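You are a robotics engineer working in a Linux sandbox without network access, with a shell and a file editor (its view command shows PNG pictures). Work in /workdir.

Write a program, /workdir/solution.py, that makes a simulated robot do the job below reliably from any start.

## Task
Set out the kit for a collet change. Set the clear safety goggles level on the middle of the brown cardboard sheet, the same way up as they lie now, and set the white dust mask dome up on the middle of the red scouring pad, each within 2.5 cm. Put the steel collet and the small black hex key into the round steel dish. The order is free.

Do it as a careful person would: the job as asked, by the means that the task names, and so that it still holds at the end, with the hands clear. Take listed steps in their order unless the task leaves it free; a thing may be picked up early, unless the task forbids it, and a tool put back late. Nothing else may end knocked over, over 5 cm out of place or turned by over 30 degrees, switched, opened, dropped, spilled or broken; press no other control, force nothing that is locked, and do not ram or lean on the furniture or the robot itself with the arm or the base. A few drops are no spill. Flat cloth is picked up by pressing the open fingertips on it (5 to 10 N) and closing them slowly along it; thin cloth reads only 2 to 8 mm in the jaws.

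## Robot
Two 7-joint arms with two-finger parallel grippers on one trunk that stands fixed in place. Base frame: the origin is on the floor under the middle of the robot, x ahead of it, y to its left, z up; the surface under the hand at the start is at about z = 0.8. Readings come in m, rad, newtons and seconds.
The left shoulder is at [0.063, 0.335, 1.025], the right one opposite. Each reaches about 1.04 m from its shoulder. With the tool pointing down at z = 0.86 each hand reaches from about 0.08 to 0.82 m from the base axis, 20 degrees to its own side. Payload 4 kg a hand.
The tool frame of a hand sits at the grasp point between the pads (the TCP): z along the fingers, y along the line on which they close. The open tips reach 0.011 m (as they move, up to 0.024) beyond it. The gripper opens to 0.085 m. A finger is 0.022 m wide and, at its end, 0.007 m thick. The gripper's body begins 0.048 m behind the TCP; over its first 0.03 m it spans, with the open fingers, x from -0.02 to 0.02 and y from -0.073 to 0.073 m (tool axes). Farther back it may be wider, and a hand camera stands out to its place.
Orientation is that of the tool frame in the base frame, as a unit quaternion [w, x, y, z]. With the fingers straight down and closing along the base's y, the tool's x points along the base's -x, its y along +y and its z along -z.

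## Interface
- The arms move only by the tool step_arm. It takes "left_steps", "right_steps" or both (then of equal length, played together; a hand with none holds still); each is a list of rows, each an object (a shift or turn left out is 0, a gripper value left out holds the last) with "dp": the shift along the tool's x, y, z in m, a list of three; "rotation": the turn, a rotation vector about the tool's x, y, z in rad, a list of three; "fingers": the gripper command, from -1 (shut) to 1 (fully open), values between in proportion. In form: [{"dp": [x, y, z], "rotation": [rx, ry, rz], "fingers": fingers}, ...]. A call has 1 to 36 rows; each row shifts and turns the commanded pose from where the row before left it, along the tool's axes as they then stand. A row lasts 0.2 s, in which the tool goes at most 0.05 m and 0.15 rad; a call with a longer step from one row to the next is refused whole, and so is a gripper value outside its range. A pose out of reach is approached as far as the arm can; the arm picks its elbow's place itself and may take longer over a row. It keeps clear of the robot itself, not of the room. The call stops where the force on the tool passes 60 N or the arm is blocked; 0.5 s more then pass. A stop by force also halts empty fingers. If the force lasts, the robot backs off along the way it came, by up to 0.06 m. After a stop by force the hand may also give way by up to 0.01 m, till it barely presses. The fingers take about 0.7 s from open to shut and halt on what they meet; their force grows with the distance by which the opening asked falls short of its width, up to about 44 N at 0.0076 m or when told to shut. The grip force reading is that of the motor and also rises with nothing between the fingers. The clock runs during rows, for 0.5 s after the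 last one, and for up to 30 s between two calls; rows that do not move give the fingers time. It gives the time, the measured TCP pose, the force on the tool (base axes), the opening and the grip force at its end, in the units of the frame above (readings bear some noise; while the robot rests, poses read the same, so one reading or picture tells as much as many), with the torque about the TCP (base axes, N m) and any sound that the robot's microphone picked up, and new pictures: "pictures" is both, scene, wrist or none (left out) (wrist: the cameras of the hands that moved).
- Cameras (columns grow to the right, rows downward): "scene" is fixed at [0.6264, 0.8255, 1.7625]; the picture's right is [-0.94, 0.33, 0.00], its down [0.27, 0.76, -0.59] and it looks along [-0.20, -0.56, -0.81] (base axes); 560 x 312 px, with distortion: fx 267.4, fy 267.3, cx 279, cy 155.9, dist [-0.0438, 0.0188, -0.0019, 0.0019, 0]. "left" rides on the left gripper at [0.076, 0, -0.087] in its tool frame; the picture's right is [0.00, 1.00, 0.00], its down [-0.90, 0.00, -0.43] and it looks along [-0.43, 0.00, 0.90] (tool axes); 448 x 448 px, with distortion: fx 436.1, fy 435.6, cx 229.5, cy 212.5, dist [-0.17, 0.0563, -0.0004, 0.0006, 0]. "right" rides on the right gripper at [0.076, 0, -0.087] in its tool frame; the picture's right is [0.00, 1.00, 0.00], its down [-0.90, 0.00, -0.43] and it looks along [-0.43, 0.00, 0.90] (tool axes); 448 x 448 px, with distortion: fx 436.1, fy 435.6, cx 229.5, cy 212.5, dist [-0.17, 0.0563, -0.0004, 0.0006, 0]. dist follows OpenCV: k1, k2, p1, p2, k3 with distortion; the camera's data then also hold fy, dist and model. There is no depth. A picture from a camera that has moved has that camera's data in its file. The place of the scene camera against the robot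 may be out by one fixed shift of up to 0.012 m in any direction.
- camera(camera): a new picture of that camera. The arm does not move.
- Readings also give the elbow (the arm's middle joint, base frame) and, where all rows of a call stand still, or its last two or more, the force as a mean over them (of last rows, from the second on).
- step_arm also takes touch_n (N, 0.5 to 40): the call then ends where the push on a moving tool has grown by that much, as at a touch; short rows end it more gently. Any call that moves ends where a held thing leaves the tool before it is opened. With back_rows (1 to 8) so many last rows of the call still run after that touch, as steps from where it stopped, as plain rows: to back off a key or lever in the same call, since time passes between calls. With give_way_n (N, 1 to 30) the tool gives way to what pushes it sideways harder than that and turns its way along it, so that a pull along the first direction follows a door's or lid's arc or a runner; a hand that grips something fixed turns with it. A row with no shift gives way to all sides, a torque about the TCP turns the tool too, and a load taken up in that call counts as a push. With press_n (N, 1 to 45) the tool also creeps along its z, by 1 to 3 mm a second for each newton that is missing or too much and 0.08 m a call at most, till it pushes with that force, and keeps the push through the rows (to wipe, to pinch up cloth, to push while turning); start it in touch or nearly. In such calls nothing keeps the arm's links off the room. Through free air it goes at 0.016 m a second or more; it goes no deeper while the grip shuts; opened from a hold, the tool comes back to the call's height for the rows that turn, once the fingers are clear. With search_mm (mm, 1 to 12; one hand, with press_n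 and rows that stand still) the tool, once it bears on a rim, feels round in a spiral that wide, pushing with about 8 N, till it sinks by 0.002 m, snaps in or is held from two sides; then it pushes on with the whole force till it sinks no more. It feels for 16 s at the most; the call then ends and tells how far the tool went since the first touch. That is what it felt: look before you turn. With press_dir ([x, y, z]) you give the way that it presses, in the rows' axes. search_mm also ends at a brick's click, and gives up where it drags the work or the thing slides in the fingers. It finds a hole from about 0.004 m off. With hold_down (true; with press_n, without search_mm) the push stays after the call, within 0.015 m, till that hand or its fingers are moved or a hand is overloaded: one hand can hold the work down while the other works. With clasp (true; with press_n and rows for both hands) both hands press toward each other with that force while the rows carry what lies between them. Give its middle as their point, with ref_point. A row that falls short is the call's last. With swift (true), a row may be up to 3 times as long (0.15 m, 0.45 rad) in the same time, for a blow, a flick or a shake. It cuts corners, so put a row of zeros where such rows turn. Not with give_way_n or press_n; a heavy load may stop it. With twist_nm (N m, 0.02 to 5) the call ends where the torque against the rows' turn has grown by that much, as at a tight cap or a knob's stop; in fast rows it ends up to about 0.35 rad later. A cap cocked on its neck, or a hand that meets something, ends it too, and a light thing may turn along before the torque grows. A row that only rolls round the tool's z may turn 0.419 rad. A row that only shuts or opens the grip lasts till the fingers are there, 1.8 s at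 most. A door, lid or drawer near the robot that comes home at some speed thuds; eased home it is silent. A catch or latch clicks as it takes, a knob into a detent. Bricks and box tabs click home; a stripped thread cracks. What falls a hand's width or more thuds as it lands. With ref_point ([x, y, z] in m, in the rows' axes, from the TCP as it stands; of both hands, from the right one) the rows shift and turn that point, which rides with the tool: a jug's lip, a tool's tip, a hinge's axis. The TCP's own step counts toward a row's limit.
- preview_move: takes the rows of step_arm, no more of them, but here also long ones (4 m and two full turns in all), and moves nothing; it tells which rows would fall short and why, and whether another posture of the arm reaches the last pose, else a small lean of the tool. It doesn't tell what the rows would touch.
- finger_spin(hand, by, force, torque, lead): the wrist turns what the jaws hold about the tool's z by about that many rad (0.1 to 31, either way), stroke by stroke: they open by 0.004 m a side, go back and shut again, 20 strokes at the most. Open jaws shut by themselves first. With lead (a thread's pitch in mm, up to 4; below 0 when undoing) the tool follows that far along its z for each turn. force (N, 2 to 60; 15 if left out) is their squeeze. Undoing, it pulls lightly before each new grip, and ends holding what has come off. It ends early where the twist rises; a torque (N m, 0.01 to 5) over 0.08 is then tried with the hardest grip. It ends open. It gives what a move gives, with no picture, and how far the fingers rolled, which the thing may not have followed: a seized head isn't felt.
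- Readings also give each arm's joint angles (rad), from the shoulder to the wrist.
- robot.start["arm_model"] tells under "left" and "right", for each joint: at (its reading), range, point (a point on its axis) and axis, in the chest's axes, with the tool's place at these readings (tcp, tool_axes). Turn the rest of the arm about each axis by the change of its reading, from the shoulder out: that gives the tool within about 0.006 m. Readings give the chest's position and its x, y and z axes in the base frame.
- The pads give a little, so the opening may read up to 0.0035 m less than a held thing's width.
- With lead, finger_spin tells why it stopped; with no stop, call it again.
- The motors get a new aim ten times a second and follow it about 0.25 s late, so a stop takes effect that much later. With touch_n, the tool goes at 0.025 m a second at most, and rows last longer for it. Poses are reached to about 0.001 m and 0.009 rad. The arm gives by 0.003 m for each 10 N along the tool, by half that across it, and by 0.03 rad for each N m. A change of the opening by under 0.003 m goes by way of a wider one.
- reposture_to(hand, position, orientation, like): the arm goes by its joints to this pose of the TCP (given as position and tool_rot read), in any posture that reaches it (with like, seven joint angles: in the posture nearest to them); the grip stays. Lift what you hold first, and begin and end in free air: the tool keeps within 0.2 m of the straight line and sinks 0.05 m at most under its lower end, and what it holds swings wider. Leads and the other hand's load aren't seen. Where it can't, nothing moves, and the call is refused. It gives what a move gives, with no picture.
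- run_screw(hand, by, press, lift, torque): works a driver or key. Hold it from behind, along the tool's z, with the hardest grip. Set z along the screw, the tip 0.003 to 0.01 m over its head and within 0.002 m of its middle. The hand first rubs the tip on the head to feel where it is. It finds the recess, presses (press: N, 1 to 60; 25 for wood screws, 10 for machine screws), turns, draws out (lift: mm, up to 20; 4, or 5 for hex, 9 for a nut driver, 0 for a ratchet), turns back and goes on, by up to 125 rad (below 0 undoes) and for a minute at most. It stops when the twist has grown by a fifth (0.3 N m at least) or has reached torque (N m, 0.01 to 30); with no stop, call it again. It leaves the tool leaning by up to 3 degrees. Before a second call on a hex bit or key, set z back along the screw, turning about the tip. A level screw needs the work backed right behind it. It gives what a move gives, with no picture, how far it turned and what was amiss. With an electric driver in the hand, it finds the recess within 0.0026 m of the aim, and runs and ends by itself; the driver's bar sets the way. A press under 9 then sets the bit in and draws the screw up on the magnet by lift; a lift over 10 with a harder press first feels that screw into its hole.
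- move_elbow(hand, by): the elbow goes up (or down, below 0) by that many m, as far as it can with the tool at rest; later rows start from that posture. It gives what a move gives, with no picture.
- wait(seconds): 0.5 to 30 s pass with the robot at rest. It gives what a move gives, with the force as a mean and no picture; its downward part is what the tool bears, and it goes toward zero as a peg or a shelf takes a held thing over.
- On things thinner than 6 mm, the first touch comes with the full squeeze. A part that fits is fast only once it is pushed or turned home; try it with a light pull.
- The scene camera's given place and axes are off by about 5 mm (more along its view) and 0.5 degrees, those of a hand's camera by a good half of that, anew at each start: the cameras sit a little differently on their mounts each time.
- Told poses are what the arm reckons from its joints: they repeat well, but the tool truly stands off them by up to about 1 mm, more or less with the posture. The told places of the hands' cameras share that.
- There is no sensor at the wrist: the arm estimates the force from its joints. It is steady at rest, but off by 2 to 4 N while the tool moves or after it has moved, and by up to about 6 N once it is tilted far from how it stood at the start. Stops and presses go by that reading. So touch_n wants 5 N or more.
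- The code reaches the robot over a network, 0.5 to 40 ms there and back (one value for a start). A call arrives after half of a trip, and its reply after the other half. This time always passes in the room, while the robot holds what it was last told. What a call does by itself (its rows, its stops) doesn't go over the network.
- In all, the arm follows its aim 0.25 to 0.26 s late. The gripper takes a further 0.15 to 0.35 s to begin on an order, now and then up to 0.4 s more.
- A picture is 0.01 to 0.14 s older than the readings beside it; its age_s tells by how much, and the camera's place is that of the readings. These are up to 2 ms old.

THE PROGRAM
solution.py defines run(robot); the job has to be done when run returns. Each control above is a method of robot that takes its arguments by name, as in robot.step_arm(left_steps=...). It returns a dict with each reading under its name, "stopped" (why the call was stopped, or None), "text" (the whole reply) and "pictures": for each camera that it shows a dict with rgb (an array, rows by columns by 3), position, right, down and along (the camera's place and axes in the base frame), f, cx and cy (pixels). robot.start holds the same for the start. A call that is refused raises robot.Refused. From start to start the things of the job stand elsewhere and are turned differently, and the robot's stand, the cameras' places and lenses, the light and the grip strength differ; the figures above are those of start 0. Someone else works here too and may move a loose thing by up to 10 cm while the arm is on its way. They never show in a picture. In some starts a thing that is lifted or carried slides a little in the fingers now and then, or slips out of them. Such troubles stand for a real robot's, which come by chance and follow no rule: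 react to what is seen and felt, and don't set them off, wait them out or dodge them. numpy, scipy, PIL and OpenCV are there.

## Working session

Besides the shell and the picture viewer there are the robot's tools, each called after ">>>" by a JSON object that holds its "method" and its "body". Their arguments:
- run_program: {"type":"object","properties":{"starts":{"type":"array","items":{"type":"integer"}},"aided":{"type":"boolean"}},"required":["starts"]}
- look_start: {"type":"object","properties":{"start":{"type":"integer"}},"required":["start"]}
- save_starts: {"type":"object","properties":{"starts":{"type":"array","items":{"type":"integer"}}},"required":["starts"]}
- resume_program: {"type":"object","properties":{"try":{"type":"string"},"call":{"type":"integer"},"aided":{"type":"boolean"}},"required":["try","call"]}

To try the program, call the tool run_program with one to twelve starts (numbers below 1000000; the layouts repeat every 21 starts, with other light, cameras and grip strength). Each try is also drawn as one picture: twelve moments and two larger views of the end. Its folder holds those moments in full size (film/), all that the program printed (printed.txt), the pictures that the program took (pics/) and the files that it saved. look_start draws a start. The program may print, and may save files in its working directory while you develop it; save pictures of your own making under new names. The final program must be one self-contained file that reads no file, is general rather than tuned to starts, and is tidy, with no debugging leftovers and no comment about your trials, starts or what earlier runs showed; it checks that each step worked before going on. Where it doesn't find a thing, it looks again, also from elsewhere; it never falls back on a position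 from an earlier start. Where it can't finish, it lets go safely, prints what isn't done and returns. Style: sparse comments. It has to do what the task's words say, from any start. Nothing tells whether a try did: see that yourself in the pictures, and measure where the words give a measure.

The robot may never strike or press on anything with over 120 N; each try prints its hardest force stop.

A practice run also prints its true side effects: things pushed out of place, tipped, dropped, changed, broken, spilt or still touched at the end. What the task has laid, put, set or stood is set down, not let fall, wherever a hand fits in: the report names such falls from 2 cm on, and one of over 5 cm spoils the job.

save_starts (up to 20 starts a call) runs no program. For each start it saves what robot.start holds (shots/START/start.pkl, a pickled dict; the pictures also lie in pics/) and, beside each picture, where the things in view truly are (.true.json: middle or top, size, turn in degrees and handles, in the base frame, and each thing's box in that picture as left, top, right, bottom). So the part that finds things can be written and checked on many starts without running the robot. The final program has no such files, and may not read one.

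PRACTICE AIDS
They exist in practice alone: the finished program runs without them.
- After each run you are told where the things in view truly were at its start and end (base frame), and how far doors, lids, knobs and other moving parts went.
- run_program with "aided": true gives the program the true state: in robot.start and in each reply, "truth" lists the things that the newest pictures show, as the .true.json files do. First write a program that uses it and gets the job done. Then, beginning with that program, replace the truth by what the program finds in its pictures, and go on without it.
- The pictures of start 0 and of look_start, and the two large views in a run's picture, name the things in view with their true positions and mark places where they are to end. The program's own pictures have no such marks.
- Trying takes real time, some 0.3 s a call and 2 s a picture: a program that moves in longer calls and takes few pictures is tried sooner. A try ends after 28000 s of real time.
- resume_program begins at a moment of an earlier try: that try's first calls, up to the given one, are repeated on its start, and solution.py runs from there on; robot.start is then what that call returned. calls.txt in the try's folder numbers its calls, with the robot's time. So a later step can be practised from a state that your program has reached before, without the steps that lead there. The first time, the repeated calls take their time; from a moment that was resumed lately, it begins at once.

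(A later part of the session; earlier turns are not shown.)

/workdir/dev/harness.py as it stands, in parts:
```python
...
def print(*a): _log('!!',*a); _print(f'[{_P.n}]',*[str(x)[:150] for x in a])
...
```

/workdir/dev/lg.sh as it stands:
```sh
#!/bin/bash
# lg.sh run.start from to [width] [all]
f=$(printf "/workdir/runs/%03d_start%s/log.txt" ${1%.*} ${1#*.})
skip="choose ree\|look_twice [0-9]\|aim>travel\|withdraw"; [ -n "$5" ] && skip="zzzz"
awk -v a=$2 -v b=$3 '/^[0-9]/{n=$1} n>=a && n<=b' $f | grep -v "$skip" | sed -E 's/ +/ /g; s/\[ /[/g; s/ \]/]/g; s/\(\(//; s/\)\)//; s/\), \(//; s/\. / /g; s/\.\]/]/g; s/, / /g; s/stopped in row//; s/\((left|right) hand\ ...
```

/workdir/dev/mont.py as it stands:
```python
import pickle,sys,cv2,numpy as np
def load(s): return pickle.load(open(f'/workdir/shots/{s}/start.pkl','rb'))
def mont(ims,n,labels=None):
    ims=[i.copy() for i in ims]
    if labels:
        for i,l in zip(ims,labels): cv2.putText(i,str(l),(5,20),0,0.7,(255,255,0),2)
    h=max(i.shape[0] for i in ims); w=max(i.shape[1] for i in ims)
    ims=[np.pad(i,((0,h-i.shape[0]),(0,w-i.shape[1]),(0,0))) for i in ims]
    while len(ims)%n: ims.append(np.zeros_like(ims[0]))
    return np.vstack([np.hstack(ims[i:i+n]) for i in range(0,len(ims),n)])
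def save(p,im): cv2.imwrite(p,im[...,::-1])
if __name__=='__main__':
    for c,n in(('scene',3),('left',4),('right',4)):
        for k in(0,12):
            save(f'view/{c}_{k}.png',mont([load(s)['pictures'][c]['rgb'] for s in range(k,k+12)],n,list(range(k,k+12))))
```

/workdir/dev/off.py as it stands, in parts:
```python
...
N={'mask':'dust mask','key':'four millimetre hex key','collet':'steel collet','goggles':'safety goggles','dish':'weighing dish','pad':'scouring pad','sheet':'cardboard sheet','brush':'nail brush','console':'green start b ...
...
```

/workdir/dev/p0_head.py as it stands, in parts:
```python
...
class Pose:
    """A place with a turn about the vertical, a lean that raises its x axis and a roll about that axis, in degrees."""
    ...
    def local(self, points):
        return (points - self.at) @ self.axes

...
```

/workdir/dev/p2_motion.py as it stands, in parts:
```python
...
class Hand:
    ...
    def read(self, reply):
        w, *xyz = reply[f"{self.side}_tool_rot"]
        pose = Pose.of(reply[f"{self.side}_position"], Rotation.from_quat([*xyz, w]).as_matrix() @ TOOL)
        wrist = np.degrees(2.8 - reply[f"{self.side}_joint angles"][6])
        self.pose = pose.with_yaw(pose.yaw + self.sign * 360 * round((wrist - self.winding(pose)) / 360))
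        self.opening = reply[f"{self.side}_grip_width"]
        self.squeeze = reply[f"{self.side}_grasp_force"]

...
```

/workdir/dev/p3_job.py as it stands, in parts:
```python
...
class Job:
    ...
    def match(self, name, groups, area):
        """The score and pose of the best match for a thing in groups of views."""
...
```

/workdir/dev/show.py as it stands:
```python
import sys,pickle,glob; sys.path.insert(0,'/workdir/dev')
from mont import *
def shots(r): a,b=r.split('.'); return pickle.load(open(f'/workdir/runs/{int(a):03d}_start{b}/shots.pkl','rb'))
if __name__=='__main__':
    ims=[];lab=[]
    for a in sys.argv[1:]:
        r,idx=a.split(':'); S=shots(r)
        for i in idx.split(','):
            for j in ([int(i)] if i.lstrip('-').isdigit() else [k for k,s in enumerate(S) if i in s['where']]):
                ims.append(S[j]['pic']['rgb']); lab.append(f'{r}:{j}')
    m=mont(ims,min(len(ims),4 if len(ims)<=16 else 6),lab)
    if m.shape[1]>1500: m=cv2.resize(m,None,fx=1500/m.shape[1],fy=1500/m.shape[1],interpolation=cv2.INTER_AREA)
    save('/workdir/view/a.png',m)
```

>>> {"method": "run_program", "body": {"starts": [23,39,28,26,33], "aided": true}}

```text
start 23: the program ran to its end; ended at 487 s after 446 calls; force stops 0; side effects: none; picture: runs/016_start23/film.png
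truly, at the start (base frame, m): safety goggles middle [0.475, 0.294, 0.837], turned -90.0 degrees; cardboard sheet middle [0.453, 0.596, 0.802], turned -96.0 degrees; dust mask middle [0.4, -0.13, 0.832], turned -94.0 degrees; scouring pad middle [0.418, 0.114, 0.805], turned -24.0 degrees; steel collet middle [0.577, -0.108, 0.821], turned 162.0 degrees; weighing dish middle [0.565, -0.371, 0.82], turned 99.0 degrees; four millimetre hex key middle [0.393, -0.276, 0.802], turned -87.0 degrees; nail brush middle [0.445, -0.356, 0.817], turned -90.0 degrees; console emergency stop middle [0.619, -0.45, 0.935], slid to 0.0 (shut 0.0, open 0.008); black stop button middle [0.636, -0.285, 0.85], slid to -0.0 (shut 0.0, open 0.004); blue count clear button middle [0.636, -0.335, 0.85], slid to -0.0 (shut 0.0, open 0.004); green start button middle [0.636, -0.235, 0.85], slid to -0.0 (shut 0.0, open 0.004); cell light switch middle [0.632, -0.406, 0.852], turned to 90.0 degrees (shut 0.0, open 90.0); main switch middle [0.631, -0.481, 0.852], turned to 90.0 degrees (shut 0.0, open 90.0); eighty-hole perforated plate middle [0.774, 0.156, 0.876], turned -89.0 degrees
truly, at the end (base frame, m): safety goggles middle [0.454, 0.598, 0.842], turned -85.0 degrees; cardboard sheet middle [0.453, 0.596, 0.802], turned -96.0 degrees; dust mask middle [0.422, 0.12, 0.84], turned -142.0 degrees; scouring pad middle [0.414, 0.115, 0.804], turned -24.0 degrees; steel collet middle [0.55, -0.406, 0.825], turned -100.0 degrees; weighing dish middle [0.563, -0.402, 0.82], turned 106.0 degrees; four millimetre hex key middle [0.573, -0.398, 0.827], turned 1.0 degrees; nail brush middle [0.445, -0.356, 0.817], turned -90.0 degrees; console emergency stop middle [0.619, -0.45, 0.935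], slid to 0.0 (shut 0.0, open 0.008); blue count clear button middle [0.636, -0.335, 0.85], slid to -0.0 (shut 0.0, open 0.004); black stop button middle [0.636, -0.285, 0.85], slid to -0.0 (shut 0.0, open 0.004); cell light switch middle [0.632, -0.406, 0.852], turned to 90.0 degrees (shut 0.0, open 90.0); green start button middle [0.636, -0.235, 0.85], slid to -0.0 (shut 0.0, open 0.004); main switch middle [0.631, -0.481, 0.852], turned to 90.0 degrees (shut 0.0, open 90.0)
truly, parts that move: console emergency stop slides from 0 (shut) to 8 (open) mm: 0 at the start, 0 to 0 on the way, 0 at the end; black stop button slides from 0 (shut) to 4 (open) mm: -0 at the start, -0 to -0 on the way, -0 at the end; blue count clear button slides from 0 (shut) to 4 (open) mm: -0 at the start, -0 to -0 on the way, -0 at the end; green start button slides from 0 (shut) to 4 (open) mm: -0 at the start, -0 to -0 on the way, -0 at the end; cell light switch turns from 0 (shut) to 90 (open) degrees: 90 at the start, 90 to 90 on the way, 90 at the end; main switch turns from 0 (shut) to 90 (open) degrees: 90 at the start, 90 to 90 on the way, 90 at the end; jaws drawer slides from 0 (shut) to 420 (open) mm: 0 at the start, 0 to 0 on the way, 0 at the end; collets drawer slides from 0 (shut) to 420 (open) mm: 0 at the start, 0 to 0 on the way, 0 at the end
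[52] the left hand INJECTED drop of goggles
[103] the right hand INJECTED drop of mask
[118] the mask moved
[130] the mask moved
[142] the mask moved
[187] the key moved
[220] the right hand INJECTED drop of key
[249] the right hand INJECTED drop of key
[314] the right hand INJECTED drop of collet
[341] the right hand INJECTED drop of collet
[367] the collet met something on the way down
cpu 82 pics 107

start 39: the program ran to its end; ended at 408 s after 351 calls; force stops 0; side effects: four millimetre hex key was let fall 4 cm into its place; picture: runs/016_start39/film.png
truly, at the start (base frame, m): safety goggles middle [0.525, 0.233, 0.837], turned -90.0 degrees; cardboard sheet middle [0.497, 0.593, 0.802], turned -92.0 degrees; dust mask middle [0.439, -0.107, 0.832], turned -90.0 degrees; scouring pad middle [0.485, 0.052, 0.805], turned -96.0 degrees; steel collet middle [0.586, -0.056, 0.821], turned -141.0 degrees; weighing dish middle [0.626, -0.395, 0.82], turned -117.0 degrees; four millimetre hex key middle [0.413, -0.337, 0.802], turned 78.0 degrees; nail brush middle [0.495, -0.417, 0.817], turned -90.0 degrees; green start button middle [0.686, -0.285, 0.85], slid to -0.0 (shut 0.0, open 0.004); black stop button middle [0.686, -0.335, 0.85], slid to -0.0 (shut 0.0, open 0.004); blue count clear button middle [0.686, -0.385, 0.85], slid to -0.0 (shut 0.0, open 0.004); console emergency stop middle [0.669, -0.5, 0.935], slid to 0.0 (shut 0.0, open 0.008); cell light switch middle [0.682, -0.456, 0.852], turned to 90.0 degrees (shut 0.0, open 90.0)
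truly, at the end (base frame, m): safety goggles middle [0.5, 0.596, 0.842], turned -97.0 degrees; cardboard sheet middle [0.497, 0.593, 0.802], turned -92.0 degrees; dust mask middle [0.462, 0.05, 0.84], turned -86.0 degrees; scouring pad middle [0.467, 0.049, 0.804], turned -96.0 degrees; steel collet middle [0.633, -0.405, 0.825], turned 53.0 degrees; weighing dish middle [0.626, -0.395, 0.82], turned -118.0 degrees; four millimetre hex key middle [0.625, -0.362, 0.827], turned 70.0 degrees; nail brush middle [0.495, -0.417, 0.817], turned -90.0 degrees; console emergency stop middle [0.669, -0.5, 0.935], slid to 0.0 (shut 0.0, open 0.008); black stop button middle [0.686, -0.335, 0.85], slid to -0.0 (shut 0.0, open 0.004); green start button middle [0.686, -0.285, 0.85], slid to -0.0 (shut 0.0, open 0.004); blue count clear button middle [0.686, -0.385, 0.85], slid to -0.0 (shut 0.0, open 0.004); cell light switch middle [0.682, -0.456, 0.852], turned to 90.0 degrees (shut 0.0, open 90.0)
truly, parts that move: green start button slides from 0 (shut) to 4 (open) mm: -0 at the start, -0 to -0 on the way, -0 at the end; black stop button slides from 0 (shut) to 4 (open) mm: -0 at the start, -0 to -0 on the way, -0 at the end; blue count clear button slides from 0 (shut) to 4 (open) mm: -0 at the start, -0 to -0 on the way, -0 at the end; console emergency stop slides from 0 (shut) to 8 (open) mm: 0 at the start, 0 to 0 on the way, 0 at the end; cell light switch turns from 0 (shut) to 90 (open) degrees: 90 at the start, 90 to 90 on the way, 90 at the end; main switch turns from 0 (shut) to 90 (open) degrees: 90 at the start, 90 to 90 on the way, 90 at the end; jaws drawer slides from 0 (shut) to 420 (open) mm: 0 at the start, 0 to 0 on the way, 0 at the end; collets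 drawer slides from 0 (shut) to 420 (open) mm: 0 at the start, 0 to 0 on the way, 0 at the end
[46] the left hand stopped in row 5 (left hand): the held thing left the tool; the commanded pose is now the measured one
[69] the left hand INJECTED drop of goggles
[120] the right hand INJECTED drop of mask
[184] the right hand INJECTED drop of key
[213] the right hand INJECTED drop of key
[250] the right hand INJECTED drop of collet
[277] the right hand INJECTED drop of collet
cpu 67 pics 82

start 28: the program ran to its end; ended at 444 s after 418 calls; force stops 0; side effects: none; picture: runs/016_start28/film.png
truly, at the start (base frame, m): safety goggles middle [0.424, 0.132, 0.837], turned -153.0 degrees; cardboard sheet middle [0.49, 0.382, 0.802], turned -90.0 degrees; dust mask middle [0.475, -0.228, 0.832], turned -90.0 degrees; scouring pad middle [0.475, -0.068, 0.805], turned -90.0 degrees; steel collet middle [0.574, -0.37, 0.821], turned -64.0 degrees; weighing dish middle [0.558, -0.505, 0.82], turned -58.0 degrees; four millimetre hex key middle [0.379, -0.417, 0.802], turned -141.0 degrees; console emergency stop middle [0.619, -0.5, 0.935], slid to 0.0 (shut 0.0, open 0.008); nail brush middle [0.445, -0.538, 0.817], turned -90.0 degrees; cell light switch middle [0.632, -0.456, 0.852], turned to 90.0 degrees (shut 0.0, open 90.0); eighty-hole perforated plate middle [0.774, 0.106, 0.876], turned -89.0 degrees; main switch middle [0.632, -0.531, 0.852], turned to 90.0 degrees (shut 0.0, open 90.0); blue count clear button middle [0.636, -0.385, 0.85], slid to -0.0 (shut 0.0, open 0.004); black stop button middle [0.636, -0.335, 0.85], slid to -0.0 (shut 0.0, open 0.004); green start button middle [0.636, -0.285, 0.85], slid to -0.0 (shut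 0.0, open 0.004); thin carbide rod middle [0.936, 0.024, 0.907], turned -117.0 degrees
truly, at the end (base frame, m): safety goggles middle [0.49, 0.383, 0.842], turned -143.0 degrees; cardboard sheet middle [0.491, 0.383, 0.802], turned -90.0 degrees; dust mask middle [0.473, -0.074, 0.84], turned -90.0 degrees; scouring pad middle [0.473, -0.07, 0.804], turned -90.0 degrees; steel collet middle [0.571, -0.458, 0.821], turned -56.0 degrees; weighing dish middle [0.555, -0.524, 0.82], turned -64.0 degrees; four millimetre hex key middle [0.54, -0.533, 0.815], turned 66.0 degrees; console emergency stop middle [0.619, -0.5, 0.935], slid to 0.0 (shut 0.0, open 0.008); black stop button middle [0.636, -0.335, 0.85], slid to -0.0 (shut 0.0, open 0.004); green start button middle [0.636, -0.285, 0.85], slid to -0.0 (shut 0.0, open 0.004); blue count clear button middle [0.636, -0.385, 0.85], slid to -0.0 (shut 0.0, open 0.004); nail brush middle [0.445, -0.538, 0.817], turned -90.0 degrees; cell light switch middle [0.632, -0.456, 0.852], turned to 90.0 degrees (shut 0.0, open 90.0); main switch middle [0.632, -0.531, 0.852], turned to 90.0 degrees (shut 0.0, open 90.0)
truly, parts that move: console emergency stop slides from 0 (shut) to 8 (open) mm: 0 at the start, 0 to 0 on the way, 0 at the end; cell light switch turns from 0 (shut) to 90 (open) degrees: 90 at the start, 90 to 90 on the way, 90 at the end; main switch turns from 0 (shut) to 90 (open) degrees: 90 at the start, 90 to 90 on the way, 90 at the end; blue count clear button slides from 0 (shut) to 4 (open) mm: -0 at the start, -0 to -0 on the way, -0 at the end; black stop button slides from 0 (shut) to 4 (open) mm: -0 at the start, -0 to -0 on the way, -0 at the end; green start button slides from 0 (shut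) to 4 (open) mm: -0 at the start, -0 to -0 on the way, -0 at the end; jaws drawer slides from 0 (shut) to 420 (open) mm: 0 at the start, 0 to 0 on the way, 0 at the end; collets drawer slides from 0 (shut) to 420 (open) mm: 0 at the start, 0 to 0 on the way, 0 at the end
[52] the left hand INJECTED drop of goggles
[103] the right hand INJECTED drop of mask
[151] the key moved
[189] the right hand INJECTED drop of key
[217] the right hand INJECTED drop of key
[281] the right hand INJECTED drop of collet
[294] there is no room to grasp the collet
[304] there is no room to grasp the collet
[314] there is no room to grasp the collet
[324] there is no room to grasp the collet
[334] there is no room to grasp the collet
[344] there is no room to grasp the collet
[364] there is no room to grasp the collet
[374] there is no room to grasp the collet
[384] there is no room to grasp the collet
[418] Not done: the collet isn't seen in the dish.
cpu 79 pics 119

start 26: the program ran to its end; ended at 430 s after 376 calls; force stops 0; side effects: none; picture: runs/016_start26/film.png
truly, at the start (base frame, m): safety goggles middle [0.525, 0.236, 0.837], turned -90.0 degrees; cardboard sheet middle [0.529, 0.621, 0.802], turned -4.0 degrees; dust mask middle [0.444, -0.15, 0.832], turned -89.0 degrees; scouring pad middle [0.525, 0.056, 0.805], turned -90.0 degrees; steel collet middle [0.658, -0.107, 0.821], turned 109.0 degrees; weighing dish middle [0.608, -0.446, 0.82], turned 83.0 degrees; four millimetre hex key middle [0.429, -0.284, 0.802], turned -123.0 degrees; nail brush middle [0.495, -0.414, 0.817], turned -90.0 degrees; green start button middle [0.686, -0.285, 0.85], slid to -0.0 (shut 0.0, open 0.004); black stop button middle [0.686, -0.335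, 0.85], slid to -0.0 (shut 0.0, open 0.004); console emergency stop middle [0.669, -0.5, 0.935], slid to 0.0 (shut 0.0, open 0.008); eighty-hole perforated plate middle [0.824, 0.106, 0.876], turned -89.0 degrees
truly, at the end (base frame, m): safety goggles middle [0.529, 0.619, 0.842], turned -90.0 degrees; cardboard sheet middle [0.529, 0.621, 0.802], turned -4.0 degrees; dust mask middle [0.501, 0.053, 0.84], turned -87.0 degrees; scouring pad middle [0.508, 0.053, 0.804], turned -90.0 degrees; steel collet middle [0.56, -0.47, 0.819], turned 165.0 degrees; weighing dish middle [0.556, -0.483, 0.82], turned 90.0 degrees; four millimetre hex key middle [0.562, -0.491, 0.827], turned -46.0 degrees; nail brush middle [0.495, -0.414, 0.817], turned -90.0 degrees; console emergency stop middle [0.669, -0.5, 0.935], slid to 0.0 (shut 0.0, open 0.008); black stop button middle [0.686, -0.335, 0.85], slid to -0.0 (shut 0.0, open 0.004); green start button middle [0.686, -0.285, 0.85], slid to -0.0 (shut 0.0, open 0.004); blue count clear button middle [0.686, -0.385, 0.85], slid to -0.0 (shut 0.0, open 0.004); cell light switch middle [0.681, -0.456, 0.852], turned to 90.0 degrees (shut 0.0, open 90.0); main switch middle [0.681, -0.531, 0.852], turned to 90.0 degrees (shut 0.0, open 90.0)
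truly, parts that move: green start button slides from 0 (shut) to 4 (open) mm: -0 at the start, -0 to -0 on the way, -0 at the end; black stop button slides from 0 (shut) to 4 (open) mm: -0 at the start, -0 to -0 on the way, -0 at the end; console emergency stop slides from 0 (shut) to 8 (open) mm: 0 at the start, 0 to 0 on the way, 0 at the end; cell light switch turns from 0 (shut) to 90 (open) degrees: 90 at the start, 90 to 90 on the way, 90 at the end; blue count clear button slides from 0 (shut) to 4 (open) mm: -0 at the start, -0 to -0 on the way, -0 at the end; main switch turns from 0 (shut) to 90 (open) degrees: 90 at the start, 90 to 90 on the way, 90 at the end; jaws drawer slides from 0 (shut) to 420 (open) mm: 0 at the start, 0 to 0 on the way, 0 at the end; collets drawer slides from 0 (shut) to 420 (open) mm: 0 at the start, 0 to 0 on the way, 0 at the end
[52] the left hand INJECTED drop of goggles
[103] the right hand INJECTED drop of mask
[167] the right hand INJECTED drop of key
[201] the right hand INJECTED drop of key
[270] the right hand INJECTED drop of collet
[297] the right hand INJECTED drop of collet
cpu 92 pics 91

start 33: the program ran to its end; ended at 412 s after 364 calls; force stops 0; side effects: collet was dropped, not set down; steel collet was let fall 5 cm into its place; picture: runs/016_start33/film.png
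truly, at the start (base frame, m): safety goggles middle [0.475, 0.182, 0.837], turned -90.0 degrees; cardboard sheet middle [0.451, 0.43, 0.802], turned -172.0 degrees; dust mask middle [0.43, -0.2, 0.832], turned -165.0 degrees; scouring pad middle [0.465, -0.004, 0.805], turned 56.0 degrees; steel collet middle [0.401, -0.382, 0.821], turned 149.0 degrees; weighing dish middle [0.561, -0.417, 0.82], turned 146.0 degrees; four millimetre hex key middle [0.37, -0.476, 0.802], turned 102.0 degrees; nail brush middle [0.445, -0.468, 0.817], turned -90.0 degrees; green start button middle [0.636, -0.335, 0.85], slid to -0.0 (shut 0.0, open 0.004); black stop button middle [0.636, -0.385, 0.85], slid to -0.0 (shut 0.0, open 0.004); eighty-hole perforated plate middle [0.774, 0.056, 0.876], turned -89.0 degrees; console emergency stop middle [0.619, -0.55, 0.935], slid to 0.0 (shut 0.0, open 0.008); blue count clear button middle [0.636, -0.435, 0.85], slid to -0.0 (shut 0.0, open 0.004); main switch middle [0.631, -0.581, 0.852], turned to 90.0 degrees (shut 0.0, open 90.0); thin carbide rod middle [0.936, -0.027, 0.907], turned -117.0 degrees; thin carbide rod middle [0.936, -0.009, 0.907], turned -154.0 degrees
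truly, at the end (base frame, m): safety goggles middle [0.452, 0.43, 0.842], turned -86.0 degrees; cardboard sheet middle [0.451, 0.43, 0.802], turned -172.0 degrees; dust mask middle [0.448, -0.018, 0.84], turned -164.0 degrees; scouring pad middle [0.454, -0.015, 0.804], turned 56.0 degrees; steel collet middle [0.547, -0.404, 0.819], turned 95.0 degrees; weighing dish middle [0.56, -0.417, 0.82], turned 146.0 degrees; four millimetre hex key middle [0.589, -0.407, 0.83], turned 59.0 degrees; nail brush middle [0.445, -0.468, 0.817], turned -90.0 degrees; green start button middle [0.636, -0.335, 0.85], slid to -0.0 (shut 0.0, open 0.004); console emergency stop middle [0.619, -0.55, 0.935], slid to 0.0 (shut 0.0, open 0.008); black stop button middle [0.636, -0.385, 0.85], slid to -0.0 (shut 0.0, open 0.004); blue count clear button middle [0.636, -0.435, 0.85], slid to -0.0 (shut 0.0, open 0.004); cell light switch middle [0.631, -0.506, 0.852], turned to 90.0 degrees (shut 0.0, open 90.0); main switch middle [0.631, -0.581, 0.852], turned to 90.0 degrees (shut 0.0, open 90.0)
truly, parts that move: green start button slides from 0 (shut) to 4 (open) mm: -0 at the start, -0 to -0 on the way, -0 at the end; black stop button slides from 0 (shut) to 4 (open) mm: -0 at the start, -0 to -0 on the way, -0 at the end; console emergency stop slides from 0 (shut) to 8 (open) mm: 0 at the start, 0 to 0 on the way, 0 at the end; blue count clear button slides from 0 (shut) to 4 (open) mm: -0 at the start, -0 to -0 on the way, -0 at the end; main switch turns from 0 (shut) to 90 (open) degrees: 90 at the start, 90 to 90 on the way, 90 at the end; cell light switch turns from 0 (shut) to 90 (open) degrees: 90 at the start, 90 to 90 on the way, 90 at the end; jaws drawer slides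 from 0 (shut) to 420 (open) mm: 0 at the start, 0 to 0 on the way, 0 at the end; collets drawer slides from 0 (shut) to 420 (open) mm: 0 at the start, 0 to 0 on the way, 0 at the end
[52] the left hand INJECTED drop of goggles
[103] the right hand INJECTED drop of mask
[163] the right hand INJECTED drop of key
[192] the right hand INJECTED drop of key
[213] the fingers don't hold the key
[239] the right hand stopped in row 7 (right hand): the held thing left the tool; the commanded pose is now the measured one
[277] the right hand fell short
[311] the right hand INJECTED drop of collet
cpu 70 pics 89
```

```bash
cd /workdir/dev && ./lg.sh 16.33 272 312 150 | grep -v "find_dish\|choose ree\|survey\|find_slab\|pick>travel\|pick 1" | head -50; echo =====; ./lg.sh 16.23 104 118 150;  ./lg.sh 16.23 355 372 150; echo ====; grep -B3 "TRUE weighing" ../runs/016_start26/log.txt | sed -E 's/ +/ /g' | cut -c1-140
```

```text
272 t320 r place>feel 9 [.5542 -.3761 .8679] [90 23 12] w .0041 17.6 F [1.4 -2.0 -.7] 
 TRUE four millimetre hex key [.561 -.405 .869] -> [.561 -.405 .829] yaw 90.0 tilt 26 [.805 .853]
 TRUE four millimetre hex key [.561 -.405 .829] -> [.562 -.407 .827] yaw 91.0 tilt 24 [.804 .85]
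277 t333 r inspect>look_closely>view>travel 35 [.5608 -.4435 .9754] [-45 0 0] w .0847 .0 F [.7 -1.8 -.5] 
!! the right hand fell short
279 t335 r inspect>look_closely>view>travel 4 [.5512 -.4447 .9679] [-30 0 -0] w .0847 .0 F [1.3 .1 -1.3] 
284 t338 r inspect>look_closely>view>travel 5 [.5634 -.3915 .9665] [-45 8 0] w .0847 .0 F [.0 -1.8 .9] 
285 pic#64 287 pic#65  find_key key .97 [.551 -.405 .827][91. 24. -6] ERR [.6 .5 .4] .2 
 find_key key .97 [.551 -.405 .827][91. 24. -3] ERR [.7 .6 -.2] -.1 
289 t342 r inspect>look_closely>view>travel 4 [.5534 -.4393 .9675] [-45 -0 -0] w .0847 .1 F [.1 -.6 .8] 
294 t345 r inspect>look_closely>view>travel 7 [.4008 -.4181 .9423] [-75 -0 0] w .0847 .0 F [.1 .4 .8] 
295 pic#68 297 pic#69  find_collet collet .86 [.402 -.381 .821][. . 0] ERR [1.3 1.1] 
 choose om to grasp the collet cost .07 [.402 -.381 .849] [-75 0 0]
299 t349 r pick>grip 1 [.4005 -.3575 .9422] [-75 -0 0] w .0479 .0 F [-.7 -1.0 -.5] 
301 pic#70  find_collet collet .61 [.403 -.382 .821][. . 0] ERR [2.1 .2] 
303 t353 r pick>feel 8 [.4033 -.3819 .8495] [-75 -0 -0] w .0479 .0 F [-1.0 -.4 .5] 
304 t355 r pick>grip 1 [.4032 -.3815 .8493] [-75 -0 -0] w .0316 20.3 F [-1.1 -.9 .3] 
305 t356 r pick 3 [.4036 -.3814 .8683] [-75 -0 -0] w .0316 21.0 F [1.4 .4 -2.5] 
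 TRUE steel collet [.403 -.381 .821] -> [.403 -.381 .84] yaw 150.0 tilt 0 [.819 .861]
 choose to set down the collet cost .23 [.572 -.414 .853] [-30 -0 -0]
308 t359 r place>hover>travel 7 [.5166 -.4029 .9012] [-45 -0 -0] w .0316 20.5 F [.7 -1.6 -2.1] 
 TRUE steel collet [.403 -.381 .84] -> [.516 -.403 .873] yaw 180.0 tilt 0 [.852 .894]
309 t360 r place>hover>travel>grip 1 [.5163 -.4029 .9016] [-45 -0 -0] w .0476 .1 F [.4 -.7 -.6] 
 TRUE steel collet [.516 -.403 .873] -> [.543 -.412 .819] yaw -141.0 tilt 82 [.795 .842]
 TRUE four millimetre hex key [.562 -.407 .827] -> [.589 -.407 .83] yaw 59.0 tilt 29 [.804 .856]
310 t361 r place>hover>travel 1 [.5159 -.4031 .9212] [-45 -0 -0] w .0476 .1 F [.7 -1.0 .3] 
 TRUE steel collet [.543 -.412 .819] -> [.547 -.404 .819] yaw 95.0 tilt 82 [.796 .841]
311 t362 r place>hover>travel>grip 1 [.5159 -.403 .9213] [-45 -0 -0] w .0 15.2 F [.4 -.8 -.1] 
!! the right hand INJECTED drop of collet
=====
104 t136 r recover>check_hold>settle 0 [.4105 .0401 .924] [-90 -0 -0] w .0195 .2 F [-1.8 .6 -1.1] 
105 t137 r recover>check_hold>settle 0 [.4105 .0401 .924] [-90 -0 -0] w .0195 .1 F [-1.5 .1 -1.8] 
110 t143 r inspect>look_closely>view>travel 3 [.411 .0553 .9773] [-90 -0 -0] w .0851 .0 F [1.0 -.6 -1.6] 
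111 pic#24  find_mask mask .80 [.408 .031 .8][. . 0] ERR [-.1 -4.5] 
113 t145 r inspect>look_closely>view>travel 5 [.4162 .1434 1.0152] [-90 0 0] w .0851 .0 F [.2 -.9 .3] 
114 pic#25  find_slab pad .84 [.417 .115 .8][156. . 0] ERR [-.9 1] 
 choose room to grasp the mask cost .00 [.408 .031 .88] [-90 0 0]
116 t147 r pick>grip 1 [.4163 .1432 1.0153] [-90 0 0] w .0451 .1 F [.1 -.2 1.0] 
117 t149 r pick>travel 7 [.4089 .0306 .9117] [-90 -0 0] w .0451 .1 F [1.4 .4 -.6] 
118 pic#26  find_mask mask .31 [.414 .032 .8][. . 0] ERR [5.8 -2.9] 
!! the mask moved
356 t394 r pick>grip 1 [.5532 -.2839 .9416] [-45 8 0] w .048 .0 F [-.7 .0 .3] 
357 t397 r pick>travel 10 [.559 -.3155 .8782] [-90 20 -0] w .048 .1 F [-.3 .2 .2] 
358 pic#83  find_collet collet .77 [.56  -.331 .821][. . 0] ERR [.1 1.2] 
359 t398 r pick 1 [.5597 -.3146 .8779] [-90 20 0] w .048 .1 F [-.8 .1 .7] 
360 t400 r pick>feel 8 [.5597 -.3257 .8473] [-90 20 0] w .048 .0 F [-.8 .3 1.3] 
361 t401 r pick>grip 1 [.5598 -.3256 .8477] [-90 20 0] w .0323 27.8 F [-1.7 -.5 1.6] 
362 t403 r pick 3 [.5598 -.3256 .8674] [-90 20 0] w .0323 28.5 F [-.2 -.8 -2.2] 
 TRUE steel collet [.56 -.332 .821] -> [.56 -.332 .84] yaw -158.0 tilt 0 [.819 .862]
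 choose to set down the collet cost .02 [.547 -.389 .852] [-45 20 0]
365 t406 r place>hover>travel 9 [.5476 -.3888 .8967] [-45 20 0] w .0323 28.2 F [-2.5 .8 -1.9] 
 TRUE steel collet [.56 -.332 .84] -> [.553 -.393 .87] yaw -113.0 tilt 0 [.849 .891]
366 pic#84  find_dish dish .79 [.56 -.4  .8][. . 0] ERR [-3.3 2.3] 
367 t408 r place>feel 12 [.5483 -.3885 .8726] [-45 20 0] w .0323 27.7 F [-2.1 -.9 -.8]  8 TOUCH
 TRUE steel collet [.553 -.393 .87] -> [.553 -.393 .846] yaw -114.0 tilt 2 [.825 .868]
!! the collet met something on the way down
 choose to set down the collet cost .01 [.535 -.251 .85] [-75 20 0]
370 t411 r recover>hover>travel 9 [.5341 -.2514 .866] [-75 20 0] w .0323 27.5 F [.0 -1.0 -.5] 
 TRUE steel collet [.553 -.393 .846] -> [.537 -.257 .84] yaw -144.0 tilt 2 [.818 .861]
371 t412 r recover>feel 5 [.535 -.2508 .8496] [-75 20 0] w .0323 28.0 F [-2.1 -1.9 -1.7] 
 TRUE steel collet [.537 -.257 .84] -> [.537 -.257 .823] yaw -144.0 tilt 2 [.802 .845]
372 t413 r recover>feel 1 [.5354 -.251 .8482] [-75 20 0] w .0323 27.6 F [-2.0 -1.1 -2.0] 
====
 TRUE four millimetre hex key [0.575, -0.373, 0.851] -> [0.597, -0.353, 0.803] yaw -31.0 tilt 177 [0.799, 0.807]
166 t201 r deliver>place>hover>travel 1 [ 0.5827 -0.3769 0.8963] [-80. 12. 12.] w 0.02 0.1 F [1.6, 0.0, -1.2] q3,7 -0.656 1.15 
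167 t202 r deliver>place>hover>travel>grip 1 [ 0.5825 -0.376 0.8964] [-80. 12. 12.] w 0.0 23.3 F [1.1, 0.1, -2.3] q3,7 -0.654 1.148 
 TRUE weighing dish [0.608, -0.446, 0.82] -> [0.56, -0.482, 0.82] yaw 87.0 tilt 0 [0.8, 0.841]
--
233 t264 r deliver>place>feel 12 [ 0.5344 -0.4739 0.8356] [-50. 26. 0.] w 0.004 25.2 F [0.4, 0.6, -2.4] q3,7 -0.494 1.206 
 TRUE four millimetre hex key [0.567, -0.494, 0.869] -> [0.567, -0.493, 0.828] yaw -50.0 tilt 154 [0.804, 0.853]
234 t265 r deliver>place>release>withdraw>grip 1 [ 0.5342 -0.474 0.8356] [-50. 26. 0.] w 0.0128 0.0 F [0.0, 1.0, -3.2] q3,7 -0.496 1.206 
 TRUE weighing dish [0.56, -0.482, 0.82] -> [0.557, -0.482, 0.82] yaw 90.0 tilt 0 [0.8, 0.841]
```

```bash
cd /workdir/dev && cat > t14.py <<'E'
# in-hand shifts and slip times from the logs
import re,glob
from off import *
num=lambda s:[float(x) for x in re.findall(r'-?\d+\.?\d*(?:e-?\d+)?',s)]
from collections import defaultdict
D=defaultdict(list); SL=[]
for f in sorted(glob.glob('../runs/01[1-9]_*/log.txt')+glob.glob('../runs/02*/log.txt')):
    L=open(f).read().split('\n'); T={}; calls=[]
    for l in L:
        m=re.match(r'(\d+) t(\d+) [lr] (\S+) (\d+) \[(.*?)\] \[(.*?)\] w (\S+) (\S+)',l)
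        if m: calls.append(dict(t=int(m[2]),w=m[3],rows=int(m[4]),p=Pose(num(m[5]),*num(m[6])),op=float(m[7]),sq=float(m[8]),l=l,T=dict(T),n=globals().get('cur')))
        m=re.match(r'\s+choose .*grasp the (\w+)',l)
        if m: cur=m[1]
        m=re.match(r'\s+TRUE (.*?) \[(.*?)\] -> \[(.*?)\]',l)
        if m:
            if calls and len(calls)>1: calls[-2]['T'].setdefault(m[1],np.array(num(m[2])))
            T[m[1]]=np.array(num(m[3]))
            if calls: calls[-1]['T']=dict(T)
    for i,c in enumerate(calls[:-1]):
        if c['w'].endswith('pick') and calls[i-1]['w'].endswith('pick>grip') and calls[i-1]['sq']>3:
            n=c['n']; a=calls[i-1]; b=calls[i+1]
            if 'left the tool' in c['l']+b['l']: SL.append((f[9:-8],n[0],re.findall(r'row (\d+)',c['l']+b['l'])[0]+('L' if 'left the' in c['l'] else '/%d'%b['rows'])))
            elif 'hover' in b['w'] and N[n] in a['T'] and b['sq']>3 and b['op']>.002:
                d=(b['p'].local(b['T'][N[n]])-a['p'].local(a['T'][N[n]]))*1000; D[n].append(round(d[2]))
for n in D: print(n,len(D[n]),sorted(D[n]))
print(SL)
E
python3 t14.py
```

```text
goggles 44 [-19, -19, -6, -4, -3, -2, -1, -1, 0, 0, 0, 0, 0, 0, 0, 0, 0, 0, 0, 0, 0, 0, 0, 0, 0, 0, 0, 0, 0, 0, 0, 0, 0, 0, 0, 0, 1, 1, 1, 1, 1, 1, 1, 1]
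mask 41 [-3, -2, -2, -2, -2, -2, -1, -1, -1, -1, -1, -1, -1, -1, -1, -1, -1, -1, -1, 0, 0, 0, 0, 0, 0, 0, 0, 0, 0, 1, 1, 1, 1, 1, 1, 1, 1, 1, 2, 2, 2]
key 59 [-16, -2, -2, -1, -1, -1, -1, -1, -1, -1, -1, -1, 0, 0, 0, 0, 0, 0, 0, 0, 0, 0, 0, 0, 0, 0, 0, 0, 0, 0, 0, 0, 0, 0, 0, 0, 0, 0, 0, 0, 0, 0, 0, 0, 0, 0, 0, 0, 0, 0, 0, 0, 0, 0, 0, 1, 1, 1, 2]
collet 61 [-3, -3, -2, -2, -2, -2, -2, -1, -1, -1, -1, 0, 0, 0, 0, 0, 0, 0, 0, 0, 0, 0, 0, 0, 0, 0, 0, 0, 0, 0, 0, 0, 0, 0, 0, 0, 0, 0, 0, 0, 0, 0, 0, 0, 0, 0, 0, 0, 0, 0, 0, 0, 0, 0, 0, 0, 0, 1, 1, 1, 1]
[('11_start1', 'm', '4L'), ('11_start1', 'k', '10/12'), ('11_start4', 'k', '9/15'), ('11_start4', 'c', '9/10'), ('11_start4', 'c', '8/8'), ('11_start6', 'm', '4L'), ('13_start11', 'c', '1/16'), ('13_start15', 'm', '9/15'), ('13_start15', 'k', '7/11'), ('13_start17', 'g', '9/16'), ('13_start17', 'k', '18/18'), ('14_start7', 'k', '14/15'), ('15_start18', 'g', '13/13'), ('15_start20', 'g', '5L'), ('15_start20', 'k', '13/28'), ('15_start20', 'k', '11/28'), ('15_start20', 'c', '10/30'), ('16_start33', 'k', '7/12'), ('16_start39', 'g', '5L')]
```

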